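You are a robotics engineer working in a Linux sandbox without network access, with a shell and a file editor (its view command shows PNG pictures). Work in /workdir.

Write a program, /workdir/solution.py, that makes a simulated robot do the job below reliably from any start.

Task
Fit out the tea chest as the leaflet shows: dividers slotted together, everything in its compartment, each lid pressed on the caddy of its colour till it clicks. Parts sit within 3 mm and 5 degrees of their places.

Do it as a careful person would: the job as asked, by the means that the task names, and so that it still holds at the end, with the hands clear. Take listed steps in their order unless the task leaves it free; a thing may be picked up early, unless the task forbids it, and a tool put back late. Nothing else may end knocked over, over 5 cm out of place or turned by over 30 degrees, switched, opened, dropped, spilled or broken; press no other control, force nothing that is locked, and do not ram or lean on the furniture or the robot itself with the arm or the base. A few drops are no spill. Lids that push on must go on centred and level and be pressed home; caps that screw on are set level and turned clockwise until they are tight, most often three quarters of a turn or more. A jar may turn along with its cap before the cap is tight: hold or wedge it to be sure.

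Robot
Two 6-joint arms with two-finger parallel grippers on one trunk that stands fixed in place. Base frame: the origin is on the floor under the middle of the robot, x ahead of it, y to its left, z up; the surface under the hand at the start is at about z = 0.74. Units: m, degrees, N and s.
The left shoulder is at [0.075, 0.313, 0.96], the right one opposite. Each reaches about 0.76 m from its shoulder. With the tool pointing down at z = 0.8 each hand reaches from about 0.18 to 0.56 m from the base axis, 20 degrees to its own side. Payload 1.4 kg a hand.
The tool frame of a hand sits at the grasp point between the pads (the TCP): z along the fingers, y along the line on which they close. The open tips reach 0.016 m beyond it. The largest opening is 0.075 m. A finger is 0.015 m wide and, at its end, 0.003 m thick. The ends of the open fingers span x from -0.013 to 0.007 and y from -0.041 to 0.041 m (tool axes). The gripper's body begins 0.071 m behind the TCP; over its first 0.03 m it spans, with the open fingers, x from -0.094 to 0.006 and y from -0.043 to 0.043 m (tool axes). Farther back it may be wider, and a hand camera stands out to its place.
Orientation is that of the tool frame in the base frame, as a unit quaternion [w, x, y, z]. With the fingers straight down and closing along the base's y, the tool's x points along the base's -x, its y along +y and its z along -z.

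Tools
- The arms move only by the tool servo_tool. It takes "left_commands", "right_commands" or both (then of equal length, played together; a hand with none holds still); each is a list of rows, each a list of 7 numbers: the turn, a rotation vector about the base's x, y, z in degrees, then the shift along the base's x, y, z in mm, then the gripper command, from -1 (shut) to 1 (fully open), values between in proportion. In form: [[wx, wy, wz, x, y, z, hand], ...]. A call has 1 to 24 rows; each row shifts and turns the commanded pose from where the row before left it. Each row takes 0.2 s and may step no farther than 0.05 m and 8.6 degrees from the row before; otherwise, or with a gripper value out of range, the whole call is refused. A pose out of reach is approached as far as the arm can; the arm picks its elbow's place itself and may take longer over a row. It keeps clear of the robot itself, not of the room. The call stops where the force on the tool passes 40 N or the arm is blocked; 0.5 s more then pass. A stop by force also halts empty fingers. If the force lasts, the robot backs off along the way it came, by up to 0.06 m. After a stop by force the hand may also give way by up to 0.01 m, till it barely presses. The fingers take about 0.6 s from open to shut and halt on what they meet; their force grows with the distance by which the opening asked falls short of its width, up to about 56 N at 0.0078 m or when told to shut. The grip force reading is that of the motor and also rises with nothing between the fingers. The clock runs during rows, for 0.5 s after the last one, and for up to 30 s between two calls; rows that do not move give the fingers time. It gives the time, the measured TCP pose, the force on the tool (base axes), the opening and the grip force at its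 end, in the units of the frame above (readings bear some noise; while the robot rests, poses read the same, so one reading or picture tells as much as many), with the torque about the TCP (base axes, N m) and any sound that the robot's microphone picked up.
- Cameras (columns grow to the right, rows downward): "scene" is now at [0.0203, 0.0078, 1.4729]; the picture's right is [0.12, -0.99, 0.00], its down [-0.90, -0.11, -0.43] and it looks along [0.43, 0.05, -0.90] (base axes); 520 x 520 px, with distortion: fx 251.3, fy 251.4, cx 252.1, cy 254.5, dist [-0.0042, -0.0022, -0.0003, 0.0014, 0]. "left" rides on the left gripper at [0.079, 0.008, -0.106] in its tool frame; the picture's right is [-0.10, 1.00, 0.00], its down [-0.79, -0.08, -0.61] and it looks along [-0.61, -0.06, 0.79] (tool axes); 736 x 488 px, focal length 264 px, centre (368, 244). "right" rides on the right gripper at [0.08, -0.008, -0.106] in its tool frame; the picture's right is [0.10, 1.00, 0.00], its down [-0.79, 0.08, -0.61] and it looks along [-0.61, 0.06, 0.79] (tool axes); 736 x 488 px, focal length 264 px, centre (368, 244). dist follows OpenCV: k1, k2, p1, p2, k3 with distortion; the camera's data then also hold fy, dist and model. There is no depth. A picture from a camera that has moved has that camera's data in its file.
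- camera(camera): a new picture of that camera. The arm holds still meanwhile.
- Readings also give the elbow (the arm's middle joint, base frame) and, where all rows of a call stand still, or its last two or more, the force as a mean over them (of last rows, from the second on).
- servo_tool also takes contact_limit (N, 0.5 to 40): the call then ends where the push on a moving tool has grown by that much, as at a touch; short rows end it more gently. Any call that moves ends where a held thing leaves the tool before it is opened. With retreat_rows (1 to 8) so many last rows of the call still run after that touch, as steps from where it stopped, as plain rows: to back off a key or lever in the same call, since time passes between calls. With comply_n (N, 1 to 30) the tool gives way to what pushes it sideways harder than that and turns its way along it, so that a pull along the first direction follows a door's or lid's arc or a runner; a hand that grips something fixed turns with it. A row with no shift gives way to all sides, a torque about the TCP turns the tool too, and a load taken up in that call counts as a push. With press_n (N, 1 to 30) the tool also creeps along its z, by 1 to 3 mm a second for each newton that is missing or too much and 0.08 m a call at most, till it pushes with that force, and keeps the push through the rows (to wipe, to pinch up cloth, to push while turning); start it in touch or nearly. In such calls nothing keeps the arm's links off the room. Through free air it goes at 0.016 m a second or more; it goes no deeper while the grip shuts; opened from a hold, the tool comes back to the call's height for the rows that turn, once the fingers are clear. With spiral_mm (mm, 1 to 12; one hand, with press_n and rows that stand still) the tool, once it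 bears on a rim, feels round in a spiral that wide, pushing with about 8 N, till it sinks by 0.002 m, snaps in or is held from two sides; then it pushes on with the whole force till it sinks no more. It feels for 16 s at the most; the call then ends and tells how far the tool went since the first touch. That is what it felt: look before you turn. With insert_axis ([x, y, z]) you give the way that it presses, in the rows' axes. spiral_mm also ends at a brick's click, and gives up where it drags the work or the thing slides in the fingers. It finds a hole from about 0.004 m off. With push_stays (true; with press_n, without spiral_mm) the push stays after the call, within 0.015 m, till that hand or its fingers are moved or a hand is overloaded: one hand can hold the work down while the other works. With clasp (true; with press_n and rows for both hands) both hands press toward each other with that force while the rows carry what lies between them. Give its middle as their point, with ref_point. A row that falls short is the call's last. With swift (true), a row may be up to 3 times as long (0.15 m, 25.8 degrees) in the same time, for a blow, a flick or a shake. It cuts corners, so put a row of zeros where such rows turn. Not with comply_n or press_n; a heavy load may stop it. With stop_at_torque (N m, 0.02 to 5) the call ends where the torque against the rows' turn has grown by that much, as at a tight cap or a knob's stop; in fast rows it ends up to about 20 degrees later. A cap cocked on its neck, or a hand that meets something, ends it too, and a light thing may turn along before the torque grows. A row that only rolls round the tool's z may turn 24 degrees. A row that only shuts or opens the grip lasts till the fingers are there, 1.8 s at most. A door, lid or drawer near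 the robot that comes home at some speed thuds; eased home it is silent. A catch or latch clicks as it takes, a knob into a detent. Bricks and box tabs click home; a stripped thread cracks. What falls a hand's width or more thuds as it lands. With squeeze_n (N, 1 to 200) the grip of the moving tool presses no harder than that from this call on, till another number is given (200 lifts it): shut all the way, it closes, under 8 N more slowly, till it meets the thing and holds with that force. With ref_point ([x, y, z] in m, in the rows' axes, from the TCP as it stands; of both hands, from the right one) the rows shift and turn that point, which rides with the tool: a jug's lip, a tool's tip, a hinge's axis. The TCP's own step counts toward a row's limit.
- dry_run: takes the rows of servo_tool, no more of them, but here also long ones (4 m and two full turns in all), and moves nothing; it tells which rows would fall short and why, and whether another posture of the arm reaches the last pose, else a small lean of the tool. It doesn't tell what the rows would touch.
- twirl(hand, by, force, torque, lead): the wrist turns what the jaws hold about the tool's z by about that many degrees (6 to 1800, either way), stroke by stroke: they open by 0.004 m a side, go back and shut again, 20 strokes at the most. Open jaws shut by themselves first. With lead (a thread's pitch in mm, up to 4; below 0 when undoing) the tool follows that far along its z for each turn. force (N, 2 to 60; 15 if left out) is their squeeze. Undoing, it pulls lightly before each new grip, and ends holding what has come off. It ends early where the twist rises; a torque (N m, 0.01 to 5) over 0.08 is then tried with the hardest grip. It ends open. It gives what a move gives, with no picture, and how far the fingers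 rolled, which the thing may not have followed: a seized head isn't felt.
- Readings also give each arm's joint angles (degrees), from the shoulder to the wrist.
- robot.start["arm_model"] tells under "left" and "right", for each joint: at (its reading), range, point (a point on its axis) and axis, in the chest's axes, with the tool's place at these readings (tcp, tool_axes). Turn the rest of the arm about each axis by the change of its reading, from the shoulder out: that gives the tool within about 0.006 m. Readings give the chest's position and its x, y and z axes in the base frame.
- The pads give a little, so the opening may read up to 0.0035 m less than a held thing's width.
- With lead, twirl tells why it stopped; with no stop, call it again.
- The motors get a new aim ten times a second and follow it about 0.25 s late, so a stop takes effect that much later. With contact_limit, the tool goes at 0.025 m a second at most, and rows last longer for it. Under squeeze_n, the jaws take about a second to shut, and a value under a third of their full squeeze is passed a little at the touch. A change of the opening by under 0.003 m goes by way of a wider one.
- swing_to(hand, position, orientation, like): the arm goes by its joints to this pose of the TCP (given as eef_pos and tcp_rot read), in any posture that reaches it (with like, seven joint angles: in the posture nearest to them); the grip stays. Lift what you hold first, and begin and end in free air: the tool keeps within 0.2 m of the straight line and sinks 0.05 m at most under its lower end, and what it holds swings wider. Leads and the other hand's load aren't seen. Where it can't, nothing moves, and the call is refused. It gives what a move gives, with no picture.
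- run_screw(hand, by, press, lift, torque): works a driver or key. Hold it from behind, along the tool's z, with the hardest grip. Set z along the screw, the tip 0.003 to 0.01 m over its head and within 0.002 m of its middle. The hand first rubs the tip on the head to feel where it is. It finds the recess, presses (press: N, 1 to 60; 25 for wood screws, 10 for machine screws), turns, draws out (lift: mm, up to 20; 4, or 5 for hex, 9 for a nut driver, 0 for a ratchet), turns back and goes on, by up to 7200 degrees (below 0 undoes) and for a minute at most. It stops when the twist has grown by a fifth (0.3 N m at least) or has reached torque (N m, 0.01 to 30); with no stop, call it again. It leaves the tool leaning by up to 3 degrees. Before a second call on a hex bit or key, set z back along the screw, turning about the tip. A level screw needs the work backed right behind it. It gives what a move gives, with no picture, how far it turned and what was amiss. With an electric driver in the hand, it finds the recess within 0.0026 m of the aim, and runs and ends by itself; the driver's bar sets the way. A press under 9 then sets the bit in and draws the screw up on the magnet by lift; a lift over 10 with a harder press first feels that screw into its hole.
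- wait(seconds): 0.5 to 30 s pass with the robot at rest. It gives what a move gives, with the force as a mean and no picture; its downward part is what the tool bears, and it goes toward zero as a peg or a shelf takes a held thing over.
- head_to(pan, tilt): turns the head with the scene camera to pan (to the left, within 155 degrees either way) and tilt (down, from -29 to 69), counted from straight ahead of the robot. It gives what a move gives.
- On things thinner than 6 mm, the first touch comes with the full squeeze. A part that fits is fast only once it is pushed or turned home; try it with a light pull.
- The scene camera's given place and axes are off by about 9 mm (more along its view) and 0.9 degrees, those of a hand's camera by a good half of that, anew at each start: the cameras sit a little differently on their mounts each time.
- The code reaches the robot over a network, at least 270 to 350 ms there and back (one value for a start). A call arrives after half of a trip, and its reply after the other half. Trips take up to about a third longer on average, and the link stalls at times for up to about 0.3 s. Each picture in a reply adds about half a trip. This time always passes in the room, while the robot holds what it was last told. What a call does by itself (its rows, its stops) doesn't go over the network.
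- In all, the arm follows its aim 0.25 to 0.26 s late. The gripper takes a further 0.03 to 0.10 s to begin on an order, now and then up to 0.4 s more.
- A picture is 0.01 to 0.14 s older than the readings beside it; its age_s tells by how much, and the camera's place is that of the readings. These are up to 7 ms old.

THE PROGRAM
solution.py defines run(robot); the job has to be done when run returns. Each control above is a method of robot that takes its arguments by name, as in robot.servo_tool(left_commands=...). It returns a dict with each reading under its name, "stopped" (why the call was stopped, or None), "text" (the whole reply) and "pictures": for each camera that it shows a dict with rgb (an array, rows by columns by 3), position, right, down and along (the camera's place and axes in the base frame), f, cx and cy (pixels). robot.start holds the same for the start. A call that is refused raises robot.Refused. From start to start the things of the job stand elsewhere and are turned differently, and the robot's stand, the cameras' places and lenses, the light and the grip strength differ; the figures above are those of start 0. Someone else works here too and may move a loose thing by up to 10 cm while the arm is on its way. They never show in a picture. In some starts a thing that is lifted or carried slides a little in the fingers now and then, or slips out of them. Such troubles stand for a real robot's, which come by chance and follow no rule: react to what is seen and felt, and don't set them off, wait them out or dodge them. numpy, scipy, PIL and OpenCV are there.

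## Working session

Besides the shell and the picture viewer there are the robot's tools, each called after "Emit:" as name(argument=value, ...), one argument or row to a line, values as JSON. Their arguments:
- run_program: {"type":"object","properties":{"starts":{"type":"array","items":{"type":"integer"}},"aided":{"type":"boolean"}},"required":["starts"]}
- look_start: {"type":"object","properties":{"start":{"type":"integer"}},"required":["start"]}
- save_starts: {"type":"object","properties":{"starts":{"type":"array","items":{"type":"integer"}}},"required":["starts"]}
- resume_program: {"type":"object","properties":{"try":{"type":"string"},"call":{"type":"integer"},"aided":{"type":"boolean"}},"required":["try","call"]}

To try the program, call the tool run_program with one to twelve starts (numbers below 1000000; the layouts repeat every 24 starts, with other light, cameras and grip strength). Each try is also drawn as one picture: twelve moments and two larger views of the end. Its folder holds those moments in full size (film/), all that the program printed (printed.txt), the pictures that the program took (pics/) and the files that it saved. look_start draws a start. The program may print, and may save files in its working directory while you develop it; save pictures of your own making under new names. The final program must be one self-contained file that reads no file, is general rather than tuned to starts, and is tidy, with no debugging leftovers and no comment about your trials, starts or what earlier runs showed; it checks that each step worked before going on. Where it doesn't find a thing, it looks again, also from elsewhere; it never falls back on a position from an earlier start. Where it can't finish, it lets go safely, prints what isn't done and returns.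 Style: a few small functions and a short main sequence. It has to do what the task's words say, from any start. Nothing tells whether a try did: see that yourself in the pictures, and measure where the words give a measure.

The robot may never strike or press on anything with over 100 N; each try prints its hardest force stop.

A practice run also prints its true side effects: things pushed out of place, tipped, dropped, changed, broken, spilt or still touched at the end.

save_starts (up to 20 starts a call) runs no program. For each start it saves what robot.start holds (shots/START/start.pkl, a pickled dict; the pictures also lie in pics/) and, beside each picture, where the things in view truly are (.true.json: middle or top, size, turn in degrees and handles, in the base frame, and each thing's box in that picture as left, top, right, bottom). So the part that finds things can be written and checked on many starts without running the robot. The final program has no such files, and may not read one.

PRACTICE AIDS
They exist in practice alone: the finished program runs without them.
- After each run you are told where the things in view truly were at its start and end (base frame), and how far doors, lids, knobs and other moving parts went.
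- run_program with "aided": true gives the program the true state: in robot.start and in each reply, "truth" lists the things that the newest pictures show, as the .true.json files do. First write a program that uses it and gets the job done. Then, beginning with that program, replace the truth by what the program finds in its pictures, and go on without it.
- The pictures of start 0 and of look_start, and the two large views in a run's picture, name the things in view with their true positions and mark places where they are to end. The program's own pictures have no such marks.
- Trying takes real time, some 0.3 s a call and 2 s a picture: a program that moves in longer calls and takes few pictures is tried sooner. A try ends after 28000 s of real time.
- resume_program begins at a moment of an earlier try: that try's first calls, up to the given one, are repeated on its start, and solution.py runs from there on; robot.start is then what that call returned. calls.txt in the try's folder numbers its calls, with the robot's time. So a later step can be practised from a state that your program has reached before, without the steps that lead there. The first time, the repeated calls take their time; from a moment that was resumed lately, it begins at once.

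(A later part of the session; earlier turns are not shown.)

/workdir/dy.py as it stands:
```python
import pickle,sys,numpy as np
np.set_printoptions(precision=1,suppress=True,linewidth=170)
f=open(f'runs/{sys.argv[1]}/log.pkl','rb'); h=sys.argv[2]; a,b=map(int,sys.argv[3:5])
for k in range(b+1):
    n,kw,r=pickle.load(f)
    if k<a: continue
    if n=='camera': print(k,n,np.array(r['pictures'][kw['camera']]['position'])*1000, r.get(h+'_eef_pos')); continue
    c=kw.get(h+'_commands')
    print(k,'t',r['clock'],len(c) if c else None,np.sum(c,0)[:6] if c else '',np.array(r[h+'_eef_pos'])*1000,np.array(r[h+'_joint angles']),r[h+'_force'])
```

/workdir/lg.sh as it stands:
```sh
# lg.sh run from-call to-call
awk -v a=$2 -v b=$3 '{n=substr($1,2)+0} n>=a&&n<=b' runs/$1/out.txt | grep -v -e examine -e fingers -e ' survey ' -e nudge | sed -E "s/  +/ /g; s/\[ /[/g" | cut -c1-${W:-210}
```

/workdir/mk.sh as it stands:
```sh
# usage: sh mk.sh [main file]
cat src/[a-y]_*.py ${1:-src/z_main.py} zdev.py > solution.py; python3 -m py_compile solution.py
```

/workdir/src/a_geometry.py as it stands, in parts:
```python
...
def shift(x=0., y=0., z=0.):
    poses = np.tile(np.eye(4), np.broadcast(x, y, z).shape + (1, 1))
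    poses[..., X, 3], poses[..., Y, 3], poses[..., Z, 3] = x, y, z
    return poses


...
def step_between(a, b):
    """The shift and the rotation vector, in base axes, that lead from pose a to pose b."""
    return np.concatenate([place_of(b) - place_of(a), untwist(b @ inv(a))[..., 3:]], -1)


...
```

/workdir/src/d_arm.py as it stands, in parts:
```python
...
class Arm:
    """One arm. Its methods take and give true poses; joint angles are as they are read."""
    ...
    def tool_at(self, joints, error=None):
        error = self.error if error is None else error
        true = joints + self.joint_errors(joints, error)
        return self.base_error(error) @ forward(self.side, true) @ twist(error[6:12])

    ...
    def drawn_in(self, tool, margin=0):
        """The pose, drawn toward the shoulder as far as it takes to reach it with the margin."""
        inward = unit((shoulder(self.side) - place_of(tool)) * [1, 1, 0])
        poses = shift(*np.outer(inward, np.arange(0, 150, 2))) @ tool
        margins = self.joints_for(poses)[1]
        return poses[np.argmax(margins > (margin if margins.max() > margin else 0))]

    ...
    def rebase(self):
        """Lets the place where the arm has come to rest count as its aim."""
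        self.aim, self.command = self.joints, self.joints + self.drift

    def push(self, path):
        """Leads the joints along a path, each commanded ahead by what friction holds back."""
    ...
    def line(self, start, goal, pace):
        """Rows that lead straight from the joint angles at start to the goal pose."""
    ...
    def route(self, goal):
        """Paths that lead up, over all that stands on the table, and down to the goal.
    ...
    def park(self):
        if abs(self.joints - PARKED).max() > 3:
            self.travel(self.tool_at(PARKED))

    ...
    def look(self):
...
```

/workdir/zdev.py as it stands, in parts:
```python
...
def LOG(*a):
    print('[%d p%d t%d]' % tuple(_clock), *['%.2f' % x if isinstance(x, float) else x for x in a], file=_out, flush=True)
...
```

```bash
cd /workdir && W=150 sh lg.sh 024_start140 445 516 | grep -v TRUTH; python3 dy.py 024_start140 right 447 514 | grep -v camera | awk '{print}' | cut -c1-150
```

```text
[446 p143 t844] move right 13 miss [-1.25 -2.22 -4.02 0.2 0.57 -0.17] F [-1.3, -1.1, -0.3]
[448 p144 t849] move right 15 miss [-1.02 3.18 -5.29 0.68 0.85 -0.09] F [-1.7, 1.7, -4.6]
[448 p144 t849] search blue caddy [776.58 -312.89 737.73 0.11 0.73 15.18]
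[448 p144 t849] PLAN [('blue caddy', 'left', inf), ('blue caddy', 'right', 29.3)]
[450 p144 t856] move right 21 miss [1.55 -1.08 9.08 -0.1 -0.91 -0.12] F [6.3, -0.8, 1.4]
[451 p145 t856] sight blue caddy [10.85 -2.2 -0.71 -0.09 -0.65 2.2 ] q 0.92 0.86 shown 0.50 [0.56 0.34 0.37 0.27 0.2 1.83]
[451 p145 t856] take blue caddy right 36.29 tilt 69.90 70.00 at [787.43 -315.09 737.03 -0.08 0.1 17.38]
[452 p145 t859] move right 6 miss [1.76 -1.32 -2.22 -0.19 -0.37 -0.07] F [-16.7, 1.3, 3.4]
[453 p146 t859] sight blue caddy [-1.18 -1.79 -2.46 -0.13 0.24 -2.08] q 0.86 0.87 shown 0.92 [0.37 0.32 0.33 0.17 0.28 2.21]
[454 p146 t861] move right 3 miss [-0.54 -0.51 3.61 0.01 -0.3 0.11] F [-6.5, -0.2, 1.6]
[456 p146 t864] gripped blue caddy 42.60 [0.77 -0.09 -3.56 -0.04 0.26 -0.23]
[456 p146 t864] destination False [440.61 55.98 740. -0. 0. 40. ] tilt 69.73 margin 33.51
[459 p146 t872] move right 28 miss [-5.39 -1.47 -14.45 -1.31 1.71 -0.37] F [0.2, 0.1, 0.4]
[462 p146 t877] lean right miss [0.11 0.42 2.09 0.12 -0.09 -0.13] F [-1.1, -1.0, 0.0] [-0.01, 0.02, 0.0]
[464 p146 t881] move right 9 miss [2.27 2.61 6.49 0.93 -1.08 0.33] F [0.0, -0.7, -1.4]
[464 p146 t881] PLAN [('blue caddy', 'left', 16.6), ('blue caddy', 'right', 10.0)]
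[465 p146 t885] move right 10 miss [0.51 -0.28 0.56 -0.23 -0.05 -0. ] F [-2.1, 0.1, -0.6]
[466 p147 t885] sight blue caddy [0.42 -0.13 -0.1 -0.15 0.18 -2.7 ] q 0.94 0.81 shown 1.00 [0.35 0.34 0.38 0.17 0.17 1.49]
[466 p147 t885] take blue caddy right 9.95 tilt 34.80 35.00 at [441.24 56.38 739.9 -0.08 0.22 37.3 ]
[467 p147 t887] move right 2 miss [0.51 -0.25 -0.25 0.21 -0.13 0.09] F [0.2, -0.8, 0.6]
[468 p148 t887] sight blue caddy [0.22 -0.23 -0.33 -0.15 -0.04 -0.53] q 0.92 0.84 shown 1.00 [0.36 0.33 0.36 0.17 0.17 2.16]
[469 p148 t889] move right 4 miss [-0.97 -0.03 -0.3 0.04 0.08 0.1 ] F [-0.4, 0.1, 0.8]
[470 p148 t891] gripped blue caddy 44.00 [-0.32 0.73 -0.28 -0.11 -0.02 -0.47]
[470 p148 t891] destination True [605.27 -62.73 746.68 0.11 -0.09 44.92] tilt 35.03 margin 18.40
[472 p148 t896] move right 13 miss [-2.73 -0.3 -19.79 -0.96 2.44 -0.43] F [16.0, 5.6, 0.0]
[473 p149 t896] chest right [7.83 3.62 -1.21 0.31 -0.08 0.06] q 0.85 shown 0.53 [0.32 0.32 0.33 0.11 0.14 0.11]
[473 p149 t896] load blue caddy [-0.78 -0.08 0.6 -0.06 0.14 0.07] q 0.89 0.88 shown 0.99 [0.33 0.32 0.36 0.36 0.18 0.51]
[475 p149 t900] move right 3 miss [1.41 -1.28 14.31 0.71 -1.83 0.01] F [-12.8, -2.9, -3.1]
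[476 p150 t900] chest right [4.67 0.24 1.26 0.33 -0.14 0.06] q 0.90 shown 0.50 [0.33 0.33 0.33 0.11 0.14 0.11]
[476 p150 t900] load blue caddy [0.02 -0.06 0. -0.07 0.11 0.09] q 0.87 0.83 shown 0.99 [0.33 0.32 0.37 0.37 0.18 0.51]
[479 p150 t903] SETBACK something holds the right hand up
[481 p150 t907] move right 8 miss [4.93 1.96 19.63 0.91 -2.58 0.1 ] F [-15.4, -5.4, -4.1]
[481 p150 t907] destination True [617.81 -58.66 749.01 0.29 -0.21 28.04] tilt 35.42 margin 15.42
[482 p150 t910] move right 5 miss [3.04 1.5 -5.04 0.19 0.23 -0.07] F [13.6, 6.1, 0.3]
[483 p151 t910] chest right [-0.27 0.89 2.51 0.11 -0.16 -0.07] q 0.96 shown 0.57 [0.32 0.32 0.33 0.11 0.12 0.1 ]
[483 p151 t910] load blue caddy [0.02 0.05 0.06 0.11 -0.13 -0.08] q 0.87 0.85 shown 0.99 [0.33 0.32 0.36 0.37 0.18 0.51]
[484 p151 t912] move right 3 miss [-2.08 -1.05 -5.03 -0.48 1.05 0.01] F [0.2, 0.3, 0.6]
[485 p152 t912] chest right [-0.49 -0.24 1.08 0.18 -0.25 0.03] q 0.91 shown 0.59 [0.32 0.32 0.32 0.11 0.12 0.1 ]
[485 p152 t912] load blue caddy [0.02 0.01 -0.08 0.09 0.01 -0.04] q 0.87 0.88 shown 0.99 [0.33 0.32 0.37 0.37 0.18 0.51]
[491 p152 t921] lean right miss [-2.87 0.21 16.44 0.31 -0.41 -0.16] F [-10.7, -3.4, 1.6] [-0.01, -0.11, -0.02]
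[491 p152 t921] SETBACK the blue caddy has caught on an edge
[492 p152 t923] move right 7 miss [0.94 1.05 -7.12 -0.18 0.54 0.17] F [13.7, 5.4, 0.7]
[492 p152 t923] destination False [451.15 125.46 740. -0. -0. 40. ] tilt 35.03 margin 45.14
[493 p152 t927] move right 14 miss [-5.51 -3.42 -1.97 -0.69 0.15 0.02] F [-7.6, -8.4, 0.6]
[495 p152 t930] lean right miss [0.68 -2.58 2.61 0.33 -0.54 -0.33] F [0.4, 0.0, 0.0] [-0.1, 0.03, -0.01]
[497 p152 t934] move right 6 miss [3.28 0.2 4.72 0.37 -0.65 -0.07] F [0.6, 0.5, -2.2]
[497 p152 t934] PLAN [('blue caddy', 'left', 17.7), ('blue caddy', 'right', 15.6)]
[498 p152 t938] move right 10 miss [-0.18 0.54 2.45 0.34 0.18 0.06] F [-13.5, -9.6, -0.6]
[499 p153 t938] sight blue caddy [3.4 1.54 0.44 -0.14 0.2 -0.74] q 0.92 0.79 shown 1.00 [0.34 0.35 0.36 0.17 0.17 1.27]
[499 p153 t938] take blue caddy right 15.62 tilt 39.84 40.00 at [455.79 124.73 740.44 -0.06 0.24 39.26]
[500 p153 t940] move right 3 miss [0.01 -1.27 -0.36 0.2 0.12 0.09] F [-5.6, -4.0, -0.2]
[501 p154 t940] sight blue caddy [-1.8 0.06 -0.5 -0.1 -0.07 2.47] q 0.93 0.81 shown 1.00 [0.35 0.33 0.34 0.17 0.17 2. ]
[502 p154 t942] move right 4 miss [-0.85 -0.69 -1.46 -0.4 0.17 -0.35] F [-0.4, -1.7, 0.9]
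[503 p154 t944] gripped blue caddy 44.40 [-0.36 0.01 -1.59 -0.41 0.05 -0.06]
[503 p154 t944] destination True [616.98 -58.03 749.03 0.07 -0.31 46.49] tilt 39.89 margin 23.99
[504 p154 t948] move right 14 miss [-3.18 2. -4.98 -0.47 0.83 0.13] F [14.1, 5.2, -0.5]
[505 p155 t948] chest right [-1.81 -0.25 1.55 0.04 -0.32 0.12] q 0.94 shown 0.48 [0.34 0.36 0.34 0.12 0.15 0.11]
[505 p155 t948] load blue caddy [0.44 -0.13 -0.18 -0.13 0.05 0.07] q 0.91 0.83 shown 0.97 [0.33 0.32 0.36 0.4 0.18 0.49]
[506 p155 t951] move right 3 miss [3.45 -0.85 9.84 0.38 -1.55 0.12] F [-16.0, -5.0, -2.8]
[507 p156 t951] chest right [5.2 0.27 7.18 0.7 -1.34 -0.01] q 0.84 shown 0.51 [0.33 0.33 0.33 0.11 0.14 0.11]
[507 p156 t951] load blue caddy [0.1 -0.11 -0.19 -0.01 0.18 0.02] q 0.89 0.78 shown 0.96 [0.33 0.32 0.36 0.4 0.18 0.48]
[513 p156 t959] lean right miss [3.34 2.02 11.49 0.36 -1.07 0.06] F [-2.5, -1.6, 1.5] [-0.08, 0.08, -0.02]
[513 p156 t959] SETBACK the blue caddy has caught on an edge
[513 p156 t959] FAILED blue caddy at y = -56 mm 10 False
[514 p156 t964] move right 19 miss [-4.84 -3.79 -5.51 -1.41 0.63 -0.09] F [-3.6, -4.7, -0.7]
448 t 849.3 16 [  22.9   27.4   42.2 -390.6   41.5   90.7] [ 211.2 -388.9 1016.7] [-24.5 -21.8   0.  112.9  77.9  89.9 -24.4] [-1.7, 1.7, -4.6]
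449 t 855.3 22 [   6.5  -47.    11.7  550.5   70.3 -170.2] [ 764.3 -321.3  865.2] [-3.7 71.8  0.  35.6 13.7 80.1 -6.2] [8.0, 0.4, 1.6]
450 t 856.5 2 [ 0.  0. -0.  0.  0.  0.] [ 762.1 -321.   860.7] [-3.7 71.8  0.  36.2 13.7 80.1 -6.2] [6.3, -0.8, 1.4]
452 t 859.4 7 [  0.4  -5.3  -1.8  14.9  -8.3 -61.8] [ 777.3 -326.3  792.2] [-4.  80.2  0.  38.9 -2.7 80.6 -5. ] [-16.7, 1.3, 3.4]
454 t 861.6 4 [ -0.2   1.2  -1.6  -5.4   5.5 -21.7] [ 773.8 -324.5  778.5] [-3.4 80.4  0.  41.6 -5.3 82.7 -4.2] [-6.5, -0.2, 1.6]
455 t 862.6 1 [-0.   0.2 -0.1  0.3  0.4 -2.3] [ 773.9 -324.9  772.7] [-3.3 81.4  0.  40.5 -4.8 83.1 -4.1] [-3.3, 0.3, 3.2]
456 t 864.1 2 [0. 0. 0. 0. 0. 0.] [ 774.9 -324.1  771.5] [-3.3 82.2  0.  39.  -4.  83.1 -4.1] [-14.3, -0.3, 4.1]
457 t 869.8 24 [  -1.1    0.    34.  -336.9  355.    91.9] [424.3  22.9 843.4] [ 42.9  26.8   0.  126.1 -31.8  94.3   1. ] [-4.9, -4.3, 0.5]
458 t 871.6 5 [  0.1  -0.1   0.   -0.8   0.  -66.6] [432.4  29.8 786.9] [ 42.9  39.6   0.  125.5 -45.8  94.3   1.1] [-0.8, 1.2, 3.8]
459 t 872.9 2 [-0.  0.  0.  0.  0.  0.] [431.8  30.7 787.5] [ 43.   39.5   0.  125.5 -45.9  94.4   1.1] [0.2, 0.1, 0.4]
460 t 873.9 1 [ 1.1 -1.3  0.2  5.7  0.8  8.8] [435.7  31.7 791.7] [ 42.7  39.5   0.  125.4 -47.1  94.1   1.1] [1.5, 2.7, -4.3]
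461 t 875.0 1 [ 0.3 -0.8  0.2  2.5 -0.1  5.5] [438.5  31.  795.6] [ 42.3  39.    0.  125.4 -47.   93.7   0.5] [-1.5, -1.6, 2.0]
462 t 877.0 6 [  0.3  -0.3   0.1  -0.1   3.3 -24.7] [437.8  33.3 776.1] [ 42.6  43.5   0.  125.  -51.7  93.8   0.6] [-1.1, -1.0, 0.0]
463 t 878.7 2 [-0. -0. -0.  0.  0.  0.] [438.5  33.5 776.3] [ 42.6  43.5   0.  124.9 -51.7  93.8   0.6] [-0.8, -1.0, 1.2]
464 t 881.5 10 [ 0.3 -0.1  0.4  1.7  0.7 92.5] [442.5  35.9 868. ] [ 42.4  26.9   0.  124.  -35.6  93.4   0.4] [0.0, -0.7, -1.4]
465 t 885.1 11 [-28.2  25.8  28.2  -4.5  -8.5 -35.4] [438.5  30.  839.2] [ 38.   43.1   0.   78.9  34.   73.7 -27.5] [-2.1, 0.1, -0.6]
467 t 887.1 3 [ -0.3   0.   -1.2  -3.1   1.9 -26.1] [437.9  31.3 815.4] [ 38.2  44.9   0.   81.7  29.   74.  -26.4] [0.2, -0.8, 0.6]
469 t 889.6 5 [ -0.4   0.   -0.6  -0.8  -0.  -28. ] [436.3  31.5 787.1] [ 38.4  47.6   0.   83.6  24.6  74.4 -25.9] [-0.4, 0.1, 0.8]
470 t 891.5 2 [ 0. -0. -0.  0.  0.  0.] [437.   32.2 787.1] [ 38.5  47.7   0.   83.4  24.5  74.9 -25.4] [-0.4, -0.8, 1.1]
471 t 895.2 14 [  -0.1   -1.2  -23.8  156.1 -115.4   94.5] [583.1 -86.2 857.3] [ 20.1  65.1   0.   33.3  58.9  77.5 -20.7] [12.5, 4.5, 0.1]
472 t 896.5 2 [ 0. -0.  0.  0.  0.  0.] [585.7 -85.7 860.4] [ 20.1  65.    0.   33.   58.7  77.5 -20.7] [16.0, 5.6, 0.0]
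474 t 898.7 4 [  1.5  -2.6   0.8  18.    5.2 -22. ] [604.9 -80.5 851.4] [ 19.8  64.5   0.   37.2  50.2  77.  -21.3] [-11.3, -4.1, -3.4]
475 t 900.0 2 [ 0.  0. -0.  0.  0.  0.] [605.  -80.5 851.6] [ 19.8  64.5   0.   37.2  50.2  77.  -21.3] [-12.8, -2.9, -3.1]
477 t 901.7 1 [ -0.5   1.4   0.3   2.2   2.4 -10.6] [606.7 -78.5 838.7] [ 19.9  73.1   0.   22.5  58.7  77.  -21.5] [-5.7, -2.4, -0.4]
478 t 902.7 1 [ 0.1 -0.3 -0.   0.5  1.  -0.2] [602.9 -80.5 822.2] [ 19.9  74.6   0.   22.9  58.6  76.9 -21.5] [11.1, 4.4, -1.9]
479 t 903.8 1 [ -1.    2.7   0.3  -6.2  -2.8 -19. ] [597.6 -81.7 812.7] [ 19.9  74.6   0.   24.6  58.3  76.7 -21.8] [-0.9, -0.2, -0.3]
480 t 906.4 9 [  0.1  -0.1   0.  -24.2 -11.9  73.6] [582.  -90.1 901.4] [ 19.6  58.6   0.   36.6  59.1  76.6 -22.1] [-15.9, -5.8, -4.4]
481 t 907.7 2 [ 0. -0.  0.  0.  0.  0.] [579.4 -90.9 900.6] [ 19.6  58.7   0.   36.5  59.7  76.6 -22.1] [-15.4, -5.4, -4.1]
482 t 910.0 6 [ -1.7  -2.4 -17.6  20.8  13.3 -25.4] [600.7 -79.3 873.6] [21.8 64.1  0.  32.7 54.7 87.3 -5.3] [13.6, 6.1, 0.3]
484 t 912.3 4 [ -0.5   0.5  -0.    3.3   2.5 -35.2] [604.  -77.  837.4] [22.  68.   0.  32.9 51.9 87.6 -5.3] [0.2, 0.3, 0.6]
486 t 914.0 1 [ 0.3 -0.9 -0.1  1.7 -1.  -0.7] [609.6 -75.  841.6] [22.  65.   0.  38.8 46.2 87.8 -5.3] [4.1, 1.2, -1.1]
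487 t 915.0 1 [-0.3  1.2  0.  -2.6 -2.3 -2.9] [604.1 -78.8 835.8] [21.9 66.3  0.  36.9 48.9 87.7 -5.4] [0.9, 0.9, -0.4]
488 t 916.5 1 [ 0.3 -0.4 -0.   1.8  0.7  0.6] [603.5 -79.5 832.4] [21.8 66.4  0.  37.4 48.7 87.7 -5.4] [11.3, 4.1, -1.0]
489 t 917.8 1 [ 0.3 -0.7  0.1  1.7  2.7  3.4] [607.2 -78.5 835.6] [21.7 66.9  0.  35.7 49.1 87.6 -5.4] [13.3, 6.0, -1.2]
490 t 918.8 1 [ 0.1 -0.2  0.2 -1.2  1.9  0.8] [606.  -76.1 836.3] [22.  66.9  0.  35.7 49.2 87.7 -5.2] [7.9, 3.1, 0.4]
491 t 921.1 7 [  0.3  -0.2   0.1  -0.5   0.5 -23. ] [602.9 -75.9 829.4] [22.1 64.   0.  43.1 43.9 87.6 -5.1] [-10.7, -3.4, 1.6]
492 t 923.5 8 [ 0.2 -0.5 -0.2 -6.4 -2.2 67.8] [600.6 -77.1 871.7] [22.1 64.7  0.  32.  54.8 87.5 -5.1] [13.7, 5.4, 0.7]
493 t 927.6 15 [  -1.9   -0.5   11.9 -153.   173.4  -68.5] [443.   95.5 811.3] [47.1 54.7  0.  64.9 32.9 95.4  5.3] [-7.6, -8.4, 0.6]
494 t 928.7 1 [ 0.6 -0.1 -0.2  5.4  2.  -0.3] [450.7 100.  813.9] [46.8 55.6  0.  62.8 32.9 95.2  5.4] [-4.5, -5.3, -0.1]
495 t 930.9 7 [ -0.2   0.7   0.2  -0.4  -3.7 -29.7] [450.3  95.5 787.9] [46.5 56.7  0.  66.8 27.6 95.   5.3] [0.4, 0.0, 0.0]
496 t 932.4 2 [0. 0. 0. 0. 0. 0.] [451.5  95.9 788.3] [46.4 57.   0.  66.2 28.  95.   5. ] [-2.5, -2.4, -0.1]
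497 t 934.6 7 [ 0.5 -1.4 -0.3  5.  -1.4 63. ] [455.2  96.  843.3] [46.2 53.   0.  61.1 36.3 95.1  4.8] [0.6, 0.5, -2.2]
498 t 938.1 11 [  8.6   6.3  49.7  -4.1   0.6 -10.6] [453.1  97.3 842.1] [ 39.8  59.3   0.   49.7  48.9  61.2 -42.8] [-13.5, -9.6, -0.6]
500 t 940.4 4 [ -1.3  -0.6  -5.8   0.3   3.1 -28.5] [455.2  98.4 816.2] [ 40.3  59.1   0.   56.3  40.2  64.4 -36.9] [-5.6, -4.0, -0.2]
502 t 942.9 5 [  0.2   0.1   2.9  -2.8   2.2 -27.5] [452.4  99.1 787. ] [ 40.5  62.2   0.   56.8  37.9  63.9 -38.9] [-0.4, -1.7, 0.9]
503 t 944.8 2 [ 0.  0. -0.  0.  0.  0.] [452.9  99.8 786.9] [ 40.5  62.3   0.   56.6  38.   63.8 -39.2] [-1.2, -1.0, 0.4]
504 t 948.7 15 [  -1.6   -2.   -40.7  157.5 -176.7   87.9] [604.8 -75.9 870.9] [ 19.6  63.6   0.   35.2  52.   74.5 -21.9] [14.1, 5.2, -0.5]
506 t 951.0 4 [  0.4  -1.9   0.    3.7  -4.  -25.6] [609.8 -78.1 846.9] [ 19.3  60.5   0.   47.5  40.3  74.6 -22.3] [-16.0, -5.0, -2.8]
508 t 952.6 1 [ 0.5  0.2 -0.   0.9  0.4 -4.9] [611.3 -79.8 839.3] [ 18.9  61.9   0.   46.4  40.5  74.  -22.3] [-15.2, -4.8, -1.7]
509 t 953.7 1 [ 0.2 -0.1  0.2 -1.8  2.9 -0.1] [610.3 -78.7 839.8] [ 19.   61.6   0.   46.9  40.2  74.  -22.2] [0.0, 0.4, 0.1]
510 t 954.8 1 [ 0.2 -0.1  0.2 -1.   2.  -0.1] [609.1 -79.4 835.9] [ 19.   60.9   0.   49.1  38.6  73.9 -22.1] [15.8, 6.1, -0.9]
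511 t 955.9 1 [-0.1 -0.   0.1 -0.   2.5  2.3] [607.3 -75.2 835.6] [ 19.4  61.2   0.   48.6  39.   74.  -22.1] [-1.5, -0.5, -1.3]
512 t 956.9 1 [ 0.1 -0.2 -0.2  2.  -2.2  2.5] [609.9 -77.6 838.6] [ 19.1  61.6   0.   47.2  39.9  73.9 -22.1] [-14.8, -3.9, -1.5]
513 t 959.2 7 [ -0.2   0.6  -0.1  -2.1   0.9 -30.7] [613.2 -73.8 826.5] [ 19.4  61.8   0.   50.   35.5  74.1 -22. ] [-2.5, -1.6, 1.5]
514 t 964.4 20 [  -9.7   -4.9  -45.4 -159.2  111.6   -1.4] [445.5  32.3 808.4] [ 47.3  49.2   0.   76.8  32.8 119.5  39.2] [-3.6, -4.7, -0.7]
```

```bash
cd /workdir && diff old/src_024/d_arm.py src/d_arm.py; for f in src/*.py; do cmp -s $f old/src_024/$(basename $f) || echo differs $f; done; cp src/d_arm.py old/d_arm_eased.py; cp old/src_024/d_arm.py src/d_arm.py; cat > m_osc.py <<'E'

def withdraw(b): pass
def paced(start, path, slow):
    P = np.array([start, *path])
    T = np.r_[0, np.cumsum(np.maximum(1, abs(np.diff(P[:, 2])) / slow))]
    return list(np.array([np.interp(np.linspace(0, T[-1], int(np.ceil(T[-1])) + 1)[1:], T, j) for j in P.T]).T)
def run(robot):
    arm = Arm(robot, "right", -1)
    arm.park()
    def check(tag):
        m = step_between(arm.tool_at(arm.aim), arm.tool)[:3]; vs = [arm.look() for k in range(2)]
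        g = [cv2.cvtColor(v.rgb, cv2.COLOR_RGB2GRAY)[:200].astype('f4') for v in vs]
        LOG('RES', tag, int(arm.aim[2]), m, np.round(cv2.phaseCorrelate(*g)[0][1], 1), step_between(arm.tool_at(arm.aim), arm.tool)[:3])
    def go(tag, path):
        try: arm.push(path)
        except Setback as s: pass
        check(tag); arm.rebase()
    for goal in ([-3.8,72.2,31.7,14.8,79.4,-6.7], [-10.7,65,36,38.1,91.4,-0.8]):
        grasp = arm.tool_at(np.array(goal))
        for slow in (20, 2, 1):
            tool = shift(z=55) @ grasp
            tool = arm.drawn_in(tool, 14)
            go('-- look %d' % slow, arm.route(tool))
            go('hover', paced(arm.aim, arm.line(arm.aim, shift(z=22) @ grasp, 12), slow))
            go('grasp', paced(arm.aim, arm.line(arm.aim, grasp, 8), slow))
            try: arm.park()
            except Setback: pass
E
sed -n '/def route/,/def slide/p' src/d_arm.py; sh mk.sh m_osc.py
```

```text
16a17
> MOST_ROWS = 24
38a40,46
> def eased(start, path):
>     """The path of joint angles with a gentle start and stop, so that the soft arm does not rock."""
>     window = np.hanning(3 + int(min(1.2 * abs(path[-1] - start).max() ** .5, 7)))[1:-1]
>     steps = [np.convolve(joint, window / window.sum()) for joint in np.diff([start, *path], axis=0).T]
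>     return list(start + np.cumsum(steps, 1).T)
> 
> 
121c129
<         for first in range(0, len(rows), 24):
---
>         for first in range(0, len(rows), MOST_ROWS):
123c131
<                 reply = self.robot.servo_tool(**{f"{self.name}_commands": rows[first:first + 24]})
---
>                 reply = self.robot.servo_tool(**{f"{self.name}_commands": rows[first:first + MOST_ROWS]})
128c136
<             self.command = path[min(first + 24, len(rows))]
---
>             self.command = path[min(first + MOST_ROWS, len(rows))]
152,154c160,169
<     def move(self, path):
<         """Follows a path through free air."""
<         self.push(path)
---
>     def move(self, *paths):
>         """Follows paths through free air, in legs that end at rest wherever a call has to end."""
>         rows = []
>         for leg in (leg for path in paths for leg in np.array_split(path, (len(path) + 15) // 16)):
>             leg = eased(rows[-1] if rows else self.aim, leg)
>             if len(rows + leg) >= MOST_ROWS:
>                 self.push(rows)
>                 rows = []
>             rows += leg
>         self.push(rows)
158c173
<         LOG('  move', self.name, len(path), 'miss', -miss, 'F', self.reply[f'{self.name}_force'])
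---
>         LOG('  move', self.name, len(rows), 'miss', -miss, 'F', self.reply[f'{self.name}_force'])
186c201
<         """Rows that lead up, over all that stands on the table, and down to the goal.
---
>         """Paths that lead up, over all that stands on the table, and down to the goal.
196,199c211
<         rise = self.line(self.aim, up, 25)
<         rise += rise[-1:] * (len(rise) > 1)
<         descent = self.line(across[-1], goal, 20)
<         return rise + across + across[-1:] * (len(descent) > 1) + descent
---
>         return self.line(self.aim, up, 25), across, self.line(across[-1], goal, 20)
202c214
<         self.move(self.route(goal))
---
>         self.move(*self.route(goal))
differs src/d_arm.py
    def route(self, goal):
        """Rows that lead up, over all that stands on the table, and down to the goal.

        The arm strays more on a long swing, which therefore goes higher.
        """
        lowest = CRUISE + 18 * ramp(norm((place_of(goal) - place_of(self.tool))[:2]), 40, 280)
        for height in lowest + np.arange(0, 120, 10):
            up, over = (self.raised(pose, height) for pose in (self.tool_at(self.aim), goal))
            across = self.swing(self.joints_for(up)[0], self.joints_for(over)[0])
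            if self.bottom(self.tool_at(np.array(across))).min() > lowest - 4:
                break
        rise = self.line(self.aim, up, 25)
        rise += rise[-1:] * (len(rise) > 1)
        descent = self.line(across[-1], goal, 20)
        return rise + across + across[-1:] * (len(descent) > 1) + descent

    def travel(self, goal):
        self.move(self.route(goal))

    def slide(self, goal, pace=12.):
```

Emit:
run_program(
  starts=[140,115],
  aided=true,
)

```text
start 140: the program ran to its end; ended at 110 s after 64 calls; force stops 0; side effects: none; picture: runs/032_start140/film.png
truly, at the start (base frame, m): long divider middle [0.538, 0.196, 0.767], turned 0.0 degrees; short divider middle [0.458, 0.238, 0.767], turned 0.0 degrees; short divider middle [0.458, 0.288, 0.767], turned 0.0 degrees; short divider middle [0.458, 0.338, 0.767], turned 0.0 degrees; short divider middle [0.458, 0.388, 0.767], turned 0.0 degrees; green tea caddy middle [0.366, -0.355, 0.775], turned 164.0 degrees; yellow tea caddy middle [0.432, -0.453, 0.778], turned -78.0 degrees; red tea caddy middle [0.681, -0.431, 0.778], turned -150.0 degrees; blue tea caddy middle [0.76, -0.323, 0.77], turned -70.0 degrees; purple tea caddy middle [0.578, -0.289, 0.778], turned -90.0 degrees; honey jar middle [0.581, 0.274, 0.777], turned 89.0 degrees; creamer jar middle [0.771, 0.297, 0.769], turned -65.0 degrees; pink sugar carton middle [0.454, 0.484, 0.769], turned 4.0 degrees; creamer jar middle [0.63, 0.499, 0.769], turned -64.0 degrees; honey jar middle [0.732, 0.438, 0.769], turned -4.0 degrees; green caddy lid middle [0.567, -0.394, 0.756], turned -98.0 degrees
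truly, at the end (base frame, m): long divider middle [0.538, 0.196, 0.767], turned 0.0 degrees; short divider middle [0.458, 0.238, 0.767], turned 0.0 degrees; short divider middle [0.458, 0.288, 0.767], turned 0.0 degrees; short divider middle [0.458, 0.338, 0.767], turned 0.0 degrees; short divider middle [0.458, 0.388, 0.767], turned 0.0 degrees; green tea caddy middle [0.366, -0.355, 0.775], turned 164.0 degrees; yellow tea caddy middle [0.432, -0.453, 0.778], turned -78.0 degrees; red tea caddy middle [0.681, -0.431, 0.778], turned -150.0 degrees; blue tea caddy middle [0.76, -0.323, 0.77], turned -70.0 degrees; purple tea caddy middle [0.578, -0.289, 0.778], turned -90.0 degrees; honey jar middle [0.581, 0.274, 0.777], turned 89.0 degrees; creamer jar middle [0.771, 0.297, 0.769], turned -65.0 degrees; pink sugar carton middle [0.454, 0.484, 0.769], turned 4.0 degrees; creamer jar middle [0.63, 0.499, 0.769], turned -64.0 degrees; honey jar middle [0.732, 0.438, 0.769], turned -4.0 degrees; green caddy lid middle [0.567, -0.394, 0.756], turned -98.0 degrees

start 115: the program ran to its end; ended at 113 s after 61 calls; force stops 2, the hardest at 40 N; side effects: none; picture: runs/032_start115/film.png
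truly, at the start (base frame, m): long divider middle [0.538, 0.096, 0.767], turned 0.0 degrees; short divider middle [0.458, 0.138, 0.767], turned 0.0 degrees; short divider middle [0.458, 0.188, 0.767], turned 0.0 degrees; short divider middle [0.458, 0.238, 0.767], turned 0.0 degrees; short divider middle [0.458, 0.288, 0.767], turned 0.0 degrees; green tea caddy middle [0.414, -0.577, 0.774], turned 22.0 degrees; yellow tea caddy middle [0.706, -0.607, 0.77], turned -57.0 degrees; red tea caddy middle [0.797, -0.386, 0.77], turned 7.0 degrees; blue tea caddy middle [0.52, -0.641, 0.77], turned -16.0 degrees; purple tea caddy middle [0.368, -0.46, 0.775], turned 79.0 degrees; honey jar middle [0.671, 0.285, 0.777], turned 96.0 degrees; creamer jar middle [0.732, 0.183, 0.769], turned -160.0 degrees; pink sugar carton middle [0.568, 0.201, 0.777], turned -20.0 degrees; creamer jar middle [0.54, 0.398, 0.769], turned 168.0 degrees; honey jar middle [0.728, 0.391, 0.769], turned 114.0 degrees; green caddy lid middle [0.511, -0.54, 0.756], turned 22.0 degrees
truly, at the end (base frame, m): long divider middle [0.538, 0.096, 0.767], turned 0.0 degrees; short divider middle [0.458, 0.138, 0.767], turned 0.0 degrees; short divider middle [0.458, 0.188, 0.767], turned 0.0 degrees; short divider middle [0.458, 0.238, 0.767], turned 0.0 degrees; short divider middle [0.458, 0.288, 0.767], turned 0.0 degrees; green tea caddy middle [0.414, -0.577, 0.774], turned 22.0 degrees; yellow tea caddy middle [0.706, -0.607, 0.77], turned -57.0 degrees; red tea caddy middle [0.797, -0.386, 0.77], turned 7.0 degrees; blue tea caddy middle [0.52, -0.641, 0.77], turned -16.0 degrees; purple tea caddy middle [0.368, -0.46, 0.775], turned 79.0 degrees; honey jar middle [0.671, 0.285, 0.777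], turned 96.0 degrees; creamer jar middle [0.732, 0.183, 0.769], turned -160.0 degrees; pink sugar carton middle [0.568, 0.201, 0.777], turned -20.0 degrees; creamer jar middle [0.54, 0.398, 0.769], turned 168.0 degrees; honey jar middle [0.728, 0.391, 0.769], turned 114.0 degrees; green caddy lid middle [0.511, -0.54, 0.756], turned 22.0 degrees
```

```bash
cd /workdir && for s in 140 115; do echo $s; grep -E "RES|TEXT|Trace|Error" runs/032_start$s/out.txt | sed -E 's/np.float64//g; s/  +/ /g; s/^\[[^]]*\]//; s/([0-9]\.[0-9])[0-9]/\1/g' | cut -c1-100; done
```

```text
140
 RES -- look 20 43 [ 1.4 0.7 10.1] 0.1 [-0.4 0.8 6.7]
 TEXT stopped in row 5 (right hand): the arm was blocked; the commanded pose is now the measured one
 RES hover 25 [0. 0. 0.] 0.0 [ 5. -0.4 16.9]
 RES grasp 31 [ 8.0 0.3 34.8] -0.0 [ 6.0 0.4 31.9]
 RES -- look 2 43 [10.1 -3.1 11.2] 0.4 [ 8.1 -2.6 7.2]
 RES hover 25 [ -5.6 0.7 -12.7] 0.2 [ -6.1 0.8 -13.2 ]
 RES grasp 31 [ 1.6 -0.3 8.1] -4.9 [ 2.3 -0.5 12.6]
 RES -- look 1 43 [ 6.6 -4.5 16.6] 6.8 [ 4.5 -4.1 12.7]
 RES hover 25 [ -2.8 -0.3 -16.6] 0.3 [ -4.8 0.0 -20.4]
 RES grasp 31 [ 4.5 -0.1 28.1] -5.8 [ 5. -0.4 32.8]
 RES -- look 20 43 [ 7.5 -4.5 11.1] 21.7 [ 5.1 -3.9 7.1]
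 RES hover 28 [-4.9 0.1 -9.9] 50.1 [ -4.6 0.3 -10.4 ]
 RES grasp 36 [ 0.4 0.8 10.9] -6.8 [ 3.8 0.0 15.2]
 RES -- look 2 43 [ 6.0 -1.6 7.2] 28.9 [ 4.0 -0.9 4.5 ]
 RES hover 28 [ 2.7 -0.8 10.4] 0.1 [-1.2 -0.5 2.9]
 RES grasp 36 [ 0.4 0.6 -4.2] 0.0 [-0.4 1.1 -4.6]
 RES -- look 1 43 [ 9.5 0.7 11.6] 26.4 [6.1 1.5 6.5]
 RES hover 28 [-2.0 -2.3 2.9] 0.3 [-3.6 -2.5 0.7]
 RES grasp 36 [ -2.0 -0.3 -13.5] -0.2 [-0.4 -0.2 -9.7 ]
115
 RES -- look 20 43 [-0.3 1.5 -6.2] -0.2 [ 0.1 2.6 -6.2]
 RES hover 25 [ 2.4 -0.5 19.6] -4.4 [ 1.5 -1.3 10.8]
 RES grasp 31 [-0.1 0.4 -8.2] 0.1 [-0.5 0.9 -9.4]
 RES -- look 2 43 [-0.7 0.6 -4.4] -0.1 [-0.9 1.3 -5.0]
 RES hover 25 [-3.3 0.6 -5.5] -11.7 [-19.3 1.6 -60.6]
 RES grasp 31 [ 6.7 -0.5 34.5] -0.1 [ 6.9 -0.1 33.7]
 RES -- look 1 43 [-3.8 -0. -6.7] -0.1 [-3.9 0.4 -7.3]
 TEXT stopped in row 19 (right hand): the force on the tool passed its limit at 40 N (the readings a
 RES hover 29 [0. 0. 0.] 3.8 [ -3.7 0.6 -17.4 ]
 RES grasp 31 [ 6.2 -0.9 33.4] 0.0 [ 6.0 -0.7 30.9]
 RES -- look 20 43 [ -3.7 1.8 -13.1] -0.1 [ -3.6 2.1 -13.4]
 RES hover 28 [ 4.9 -2.6 20.1] -5.2 [ 1.6 -1.9 7.9]
 RES grasp 36 [4.3 2.0 3.2] 0.1 [3.9 2.3 2.5]
 RES -- look 2 43 [ 1.0 -0.8 -3.7] -0.0 [ 1.6 -0.7 -2.9]
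 RES hover 28 [-5.9 0.4 -7.7] -0.1 [-5.6 0.7 -6.9]
 RES grasp 36 [ 1.0 -0.6 -0.5] -0.0 [ 1.0 -0.2 -0.2 ]
 RES -- look 1 43 [ 0.0 2.1 -7.7] -0.1 [ 0.2 2.6 -8.1]
 TEXT stopped in row 18 (right hand): the force on the tool passed its limit at 40 N (the readings a
 RES hover 28 [0. 0. 0.] 4.0 [ -2.8 0.8 -14.0]
 RES grasp 36 [ 6.7 0.2 25.1] -0.0 [ 6.4 0.6 24.5]
```

```bash
cd /workdir && python3 - <<'E'
import cv2,glob,numpy as np,json
R=[]
for run in sorted(glob.glob('runs/029*')+glob.glob('runs/030*')+glob.glob('runs/028*')):
  fs=sorted(f for f in glob.glob(f'{run}/pics/*t.png') if '/000_' not in f)
  for k in range(len(fs)-1):
    if k%3==2: continue
    a,b=[cv2.imread(f) for f in fs[k:k+2]]
    px=np.hypot(*cv2.phaseCorrelate(*[cv2.cvtColor(x,6)[:200].astype('f4') for x in (a,b)])[0])
    d=cv2.absdiff(*[cv2.blur(x,(7,7)) for x in (a,b)])
    R.append((px,(d>10).mean()*100,(d>20).mean()*100,d.mean()))
R=np.array(R)
for a,b in ((0,.15),(.15,.3),(.3,.6),(.6,1.2),(1.2,3),(3,8),(8,20),(20,200)):
    x=R[(R[:,0]>=a)&(R[:,0]<b)]
    if len(x): print(a,b,len(x),*['%.2f/%.2f/%.2f'%tuple(np.percentile(c,[0,50,100])) for c in x[:,1:].T])
E
```

```text
0 0.15 121 0.00/0.73/66.60 0.00/0.00/30.93 0.23/4.21/16.12
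0.15 0.3 13 0.00/1.40/44.69 0.00/0.00/12.72 0.98/5.09/12.50
0.3 0.6 5 0.97/21.00/40.41 0.00/0.66/22.67 4.39/7.14/18.21
0.6 1.2 8 1.38/18.63/33.77 0.00/11.81/17.75 1.47/11.20/15.20
1.2 3 5 16.96/29.37/48.11 0.93/19.33/25.93 6.27/16.03/18.78
3 8 5 12.59/20.39/23.52 3.79/7.61/13.99 6.34/8.55/12.98
8 20 8 14.09/19.81/60.88 8.83/11.71/26.49 6.97/9.41/17.27
20 200 19 28.13/39.00/58.79 18.89/25.31/38.28 15.33/18.87/28.35
```

```bash
cd /workdir && W=170 sh lg.sh 024_start127 362 384 | grep -v TRUTH; python3 dy.py 024_start127 right 368 378 | grep -v camera | cut -c1-150;  W=170 sh lg.sh 024_start127 586 597 | grep -v TRUTH; python3 dy.py 024_start127 left 586 596 | grep -v camera | cut -c1-150
```

```text
[362 p116 t604] chest left [0.31 -0.46 -0.53 -0.08 -0.08 0. ] q 0.92 shown 0.66 [0.33 0.33 0.33 0.11 0.13 0.1 ]
[365 p116 t607] release [0.46 0.35 1.43 0.03 0.14 0.08] (1.1, 0.0)
[367 p116 t611] move left 4 miss [1.34 0.02 2.7 -0.33 -0.6 0.02] F [0.2, -0.7, -0.8]
[368 p117 t611] chest left [0.06 0.23 -0.36 -0.05 -0.09 0.03] q 0.92 shown 0.62 [0.33 0.33 0.33 0.11 0.14 0.11]
[368 p117 t611] standing green closed caddy [27.48 112.77 7.91 0.04 0.06 -51.71] q 0.78 0.70 shown 0.60
[368 p117 t611] DONE green closed caddy at y = 112 mm 2 0.94
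[368 p117 t611] PLAN [('yellow lid', 'left', 14.2), ('yellow lid', 'right', 5.2)]
[369 p117 t617] move left 22 miss [-1.78 -1.36 1.19 -0.25 -0.39 -0.23] F [2.7, -0.8, 1.5]
[370 p117 t620] move right 12 miss [0.22 0.95 0.89 -0.38 0.1 -0.35] F [2.8, 1.0, 1.4]
[371 p118 t620] sight yellow lid [4. -3.97 -1.57 3.56 0.8 -1.82] q 0.65 0.60 shown 1.00 [0.47 0.56 0.74 0.6 0.66 3.02]
[371 p118 t620] take yellow lid right 5.63 tilt 26.87 20.00 at [309.45 -321.15 738.55 -0.56 -9.25 6.97]
[372 p118 t626] move right 22 miss [-1.5 -1.46 0.75 0.1 0.33 0.3 ] F [-0.5, -0.5, 1.0]
[373 p119 t626] sight yellow lid [-1.13 3.35 4. -4.99 -0.2 -0.46] q 0.73 0.73 shown 1.00 [0.53 0.33 0.47 0.56 0.65 3.89]
[375 p119 t630] TEXT stopped in row 5 (right hand): the force on the tool passed its limit at 40 N (the readings are from after the stop); the commanded pose is now the m
[375 p119 t630] SETBACK the right arm fell short: stopped in row 5 (right hand): the force on the tool passed its limit at 40 N (the readings are from after the stop); th
[376 p119 t633] move right 9 miss [3.59 -0.57 3.96 -0.09 -0.08 0.16] F [0.3, 1.0, -1.2]
[376 p119 t633] PLAN [('yellow lid', 'left', 13.7), ('yellow lid', 'right', 4.6)]
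[377 p119 t638] move right 17 miss [-2.04 0.57 -2.84 0.04 -0.43 0.04] F [1.3, -0.5, 0.2]
[378 p120 t638] sight yellow lid [1.39 -3.01 -3.96 5.01 0.42 -2.4 ] q 0.65 0.65 shown 1.00 [0.36 0.58 0.66 0.44 0.66 2.9 ]
[378 p120 t638] take yellow lid right 5.32 tilt 27.41 20.00 at [309.72 -320.81 738.58 -4.07 -8.22 47.08]
[379 p120 t640] move right 6 miss [-1.31 -0.31 -0.93 -0.48 0.31 -0.07] F [0.1, 0.5, 0.7]
[380 p121 t640] sight yellow lid [-1.09 0.68 3.53 -0.89 0.46 -0.26] q 0.70 0.46 shown 1.00 [0.48 0.34 0.44 0.69 0.48 3.86]
[383 p121 t645] move right 4 miss [0.59 0.71 0.91 0.04 -0.06 0.28] F [-0.7, -0.1, 3.2]
[384 p121 t647] gripped yellow lid 47.90 [0.4 -0.03 1.2 -0.18 -0.09 0.16]
[384 p121 t647] destination True [526.6 -60.39 797.64 -0.08 -0.07 40.35] tilt 20.21 margin 41.72
369 t 617.1 None  [ 209.2 -391.5 1014.3] [-25.2 -21.9   0.  113.6  77.5  90.2 -25.1] [1.4, 0.4, 1.3]
370 t 620.8 13 [  -0.1  -27.3  -51.5  107.3   78.7 -159.1] [ 315.5 -311.8  858.6] [  3.  -13.    0.  147.   21.7 110.6  54.1] [2.8, 1.0, 1.4]
372 t 626.9 23 [-10.3   2.5 107.4   7.  -15.  -63.2] [ 321.8 -328.7  795.7] [-10.2   1.5   0.  153.2   2.1  70.6 -62.5] [-0.5, -0.5, 1.0]
374 t 628.6 1 [-3.7 -0.4 -0.6  0.3  8.   2.9] [ 320.2 -320.2  795.9] [ -5.4   0.5   0.  154.3   0.9  75.7 -59. ] [-2.1, -2.6, 1.3]
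375 t 630.3 5 [ -1.3  -0.2  -0.6  -0.7   1.  -30.2] [ 323.  -318.8  772.3] [ -4.1   7.5   0.  156.4  -9.3  77.4 -57.8] [0.3, -0.8, 1.5]
376 t 633.2 10 [-0.  -0.7  0.   4.5 -0.2 94.7] [ 327.4 -320.2  866. ] [ -4.3 -12.5   0.  145.   22.   77.4 -58. ] [0.3, 1.0, -1.2]
377 t 638.0 18 [ 16.   -8.2 -96.7 -10.2   6.1 -11.4] [ 316.2 -312.7  854.1] [  3.6 -13.    0.  148.9  17.1 110.2  44. ] [1.3, -0.5, 0.2]
[586 p166 t952] move left 21 miss [-2.44 0.59 -10.53 1.31 1.36 -0.06] F [5.8, -6.2, 0.1]
[587 p167 t952] chest left [2.72 0.56 0.17 -0.34 0.43 -0.21] q 0.91 shown 0.18 [0.39 0.53 0.73 0.23 0.2 0.15]
[587 p167 t952] load white jar [-0.02 -0.04 0.23 -0.24 0.91 0.21] q 0.72 0.85 shown 0.94 [0.35 0.34 0.4 0.42 0.23 0.49]
[588 p167 t955] move left 3 miss [-0.08 3.51 -0.99 0.4 -0.17 0.16] F [0.2, -1.0, -1.1]
[589 p168 t955] chest left [-0.84 0.04 -0.7 -0.46 0.42 -0.06] q 0.95 shown 0.23 [0.35 0.38 0.4 0.14 0.15 0.12]
[589 p168 t955] load white jar [-0. -0.13 -0.06 -0.36 -0.03 0.32] q 0.72 0.72 shown 0.81 [0.37 0.34 0.43 0.44 0.23 0.49]
[594 p168 t960] SETBACK something holds the left hand up
[595 p168 t962] move left 4 miss [0.97 -0.84 4.5 -0.43 -0.34 -0.09] F [-4.0, 4.0, -2.5]
[595 p168 t962] destination True [471.62 -172.39 747.96 -0.62 0.18 -52.4 ] tilt 40.98 margin 32.76
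[596 p168 t964] move left 3 miss [-2.79 2.89 -6.53 0.86 0.71 0.23] F [-9.1, 11.0, -3.7]
[597 p169 t964] chest left [-1.25 -0.56 -0.35 -0.33 0.35 -0.03] q 0.92 shown 0.20 [0.39 0.46 0.58 0.19 0.18 0.15]
[597 p169 t964] load white jar [-0.16 -0.02 0.34 -0.2 0.2 0.19] q 0.76 0.80 shown 0.93 [0.35 0.34 0.4 0.42 0.22 0.48]
586 t 952.9 22 [  -0.4   -0.3  -41.8 -215.5 -435.5  106.3] [ 471.7 -178.7  895.5] [47.9 63.1  0.  35.  40.7 83.6 -4.1] [5.8, -6.2, 0.1]
588 t 955.0 4 [ -2.7  -1.2  -0.3   8.7   3.7 -27.5] [ 478.7 -173.   866.8] [46.9 59.   0.  50.7 26.5 82.8 -4.3] [0.2, -1.0, -1.1]
590 t 956.7 1 [-0.5  0.3 -0.4 -1.  -4.1 -1.7] [ 477.7 -176.   869.9] [46.9 59.   0.  50.3 26.4 82.  -4.4] [-11.3, 10.1, -3.4]
591 t 957.8 1 [ 0.   0.2  0.1 -1.  -1.2 -4.1] [ 478.3 -178.4  871. ] [47.1 59.   0.  50.3 25.8 82.  -4.4] [-8.7, 8.8, -2.4]
592 t 958.8 1 [ 0.4  0.5  0.2 -1.5  0.7 -4.9] [ 477.3 -179.2  869.7] [47.2 59.1  0.  50.4 25.6 82.1 -4. ] [2.6, -2.7, -1.0]
593 t 959.8 1 [ 0.5  0.4  0.2  0.5  2.4 -3.9] [ 476.2 -178.8  866.6] [47.2 59.4  0.  50.4 25.9 82.1 -3.9] [7.5, -7.2, 0.8]
594 t 960.9 1 [-1.3 -1.2 -0.5  2.3 -3.5 14.3] [ 480.6 -178.4  871.6] [46.9 59.3  0.  49.7 25.8 81.9 -4.2] [11.9, -13.4, -0.1]
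595 t 962.6 5 [ 0.4  0.4  0.   1.2  2.4 32. ] [ 481.7 -178.6  911.8] [46.8 58.7  0.  42.  33.7 81.8 -4.3] [-4.0, 4.0, -2.5]
596 t 964.7 4 [ 1.1  1.3  5.  -8.5  0.5 -2.9] [ 473.1 -175.   900. ] [47.9 58.5  0.  43.8 34.5 85.8  0.2] [-9.1, 11.0, -3.7]
```

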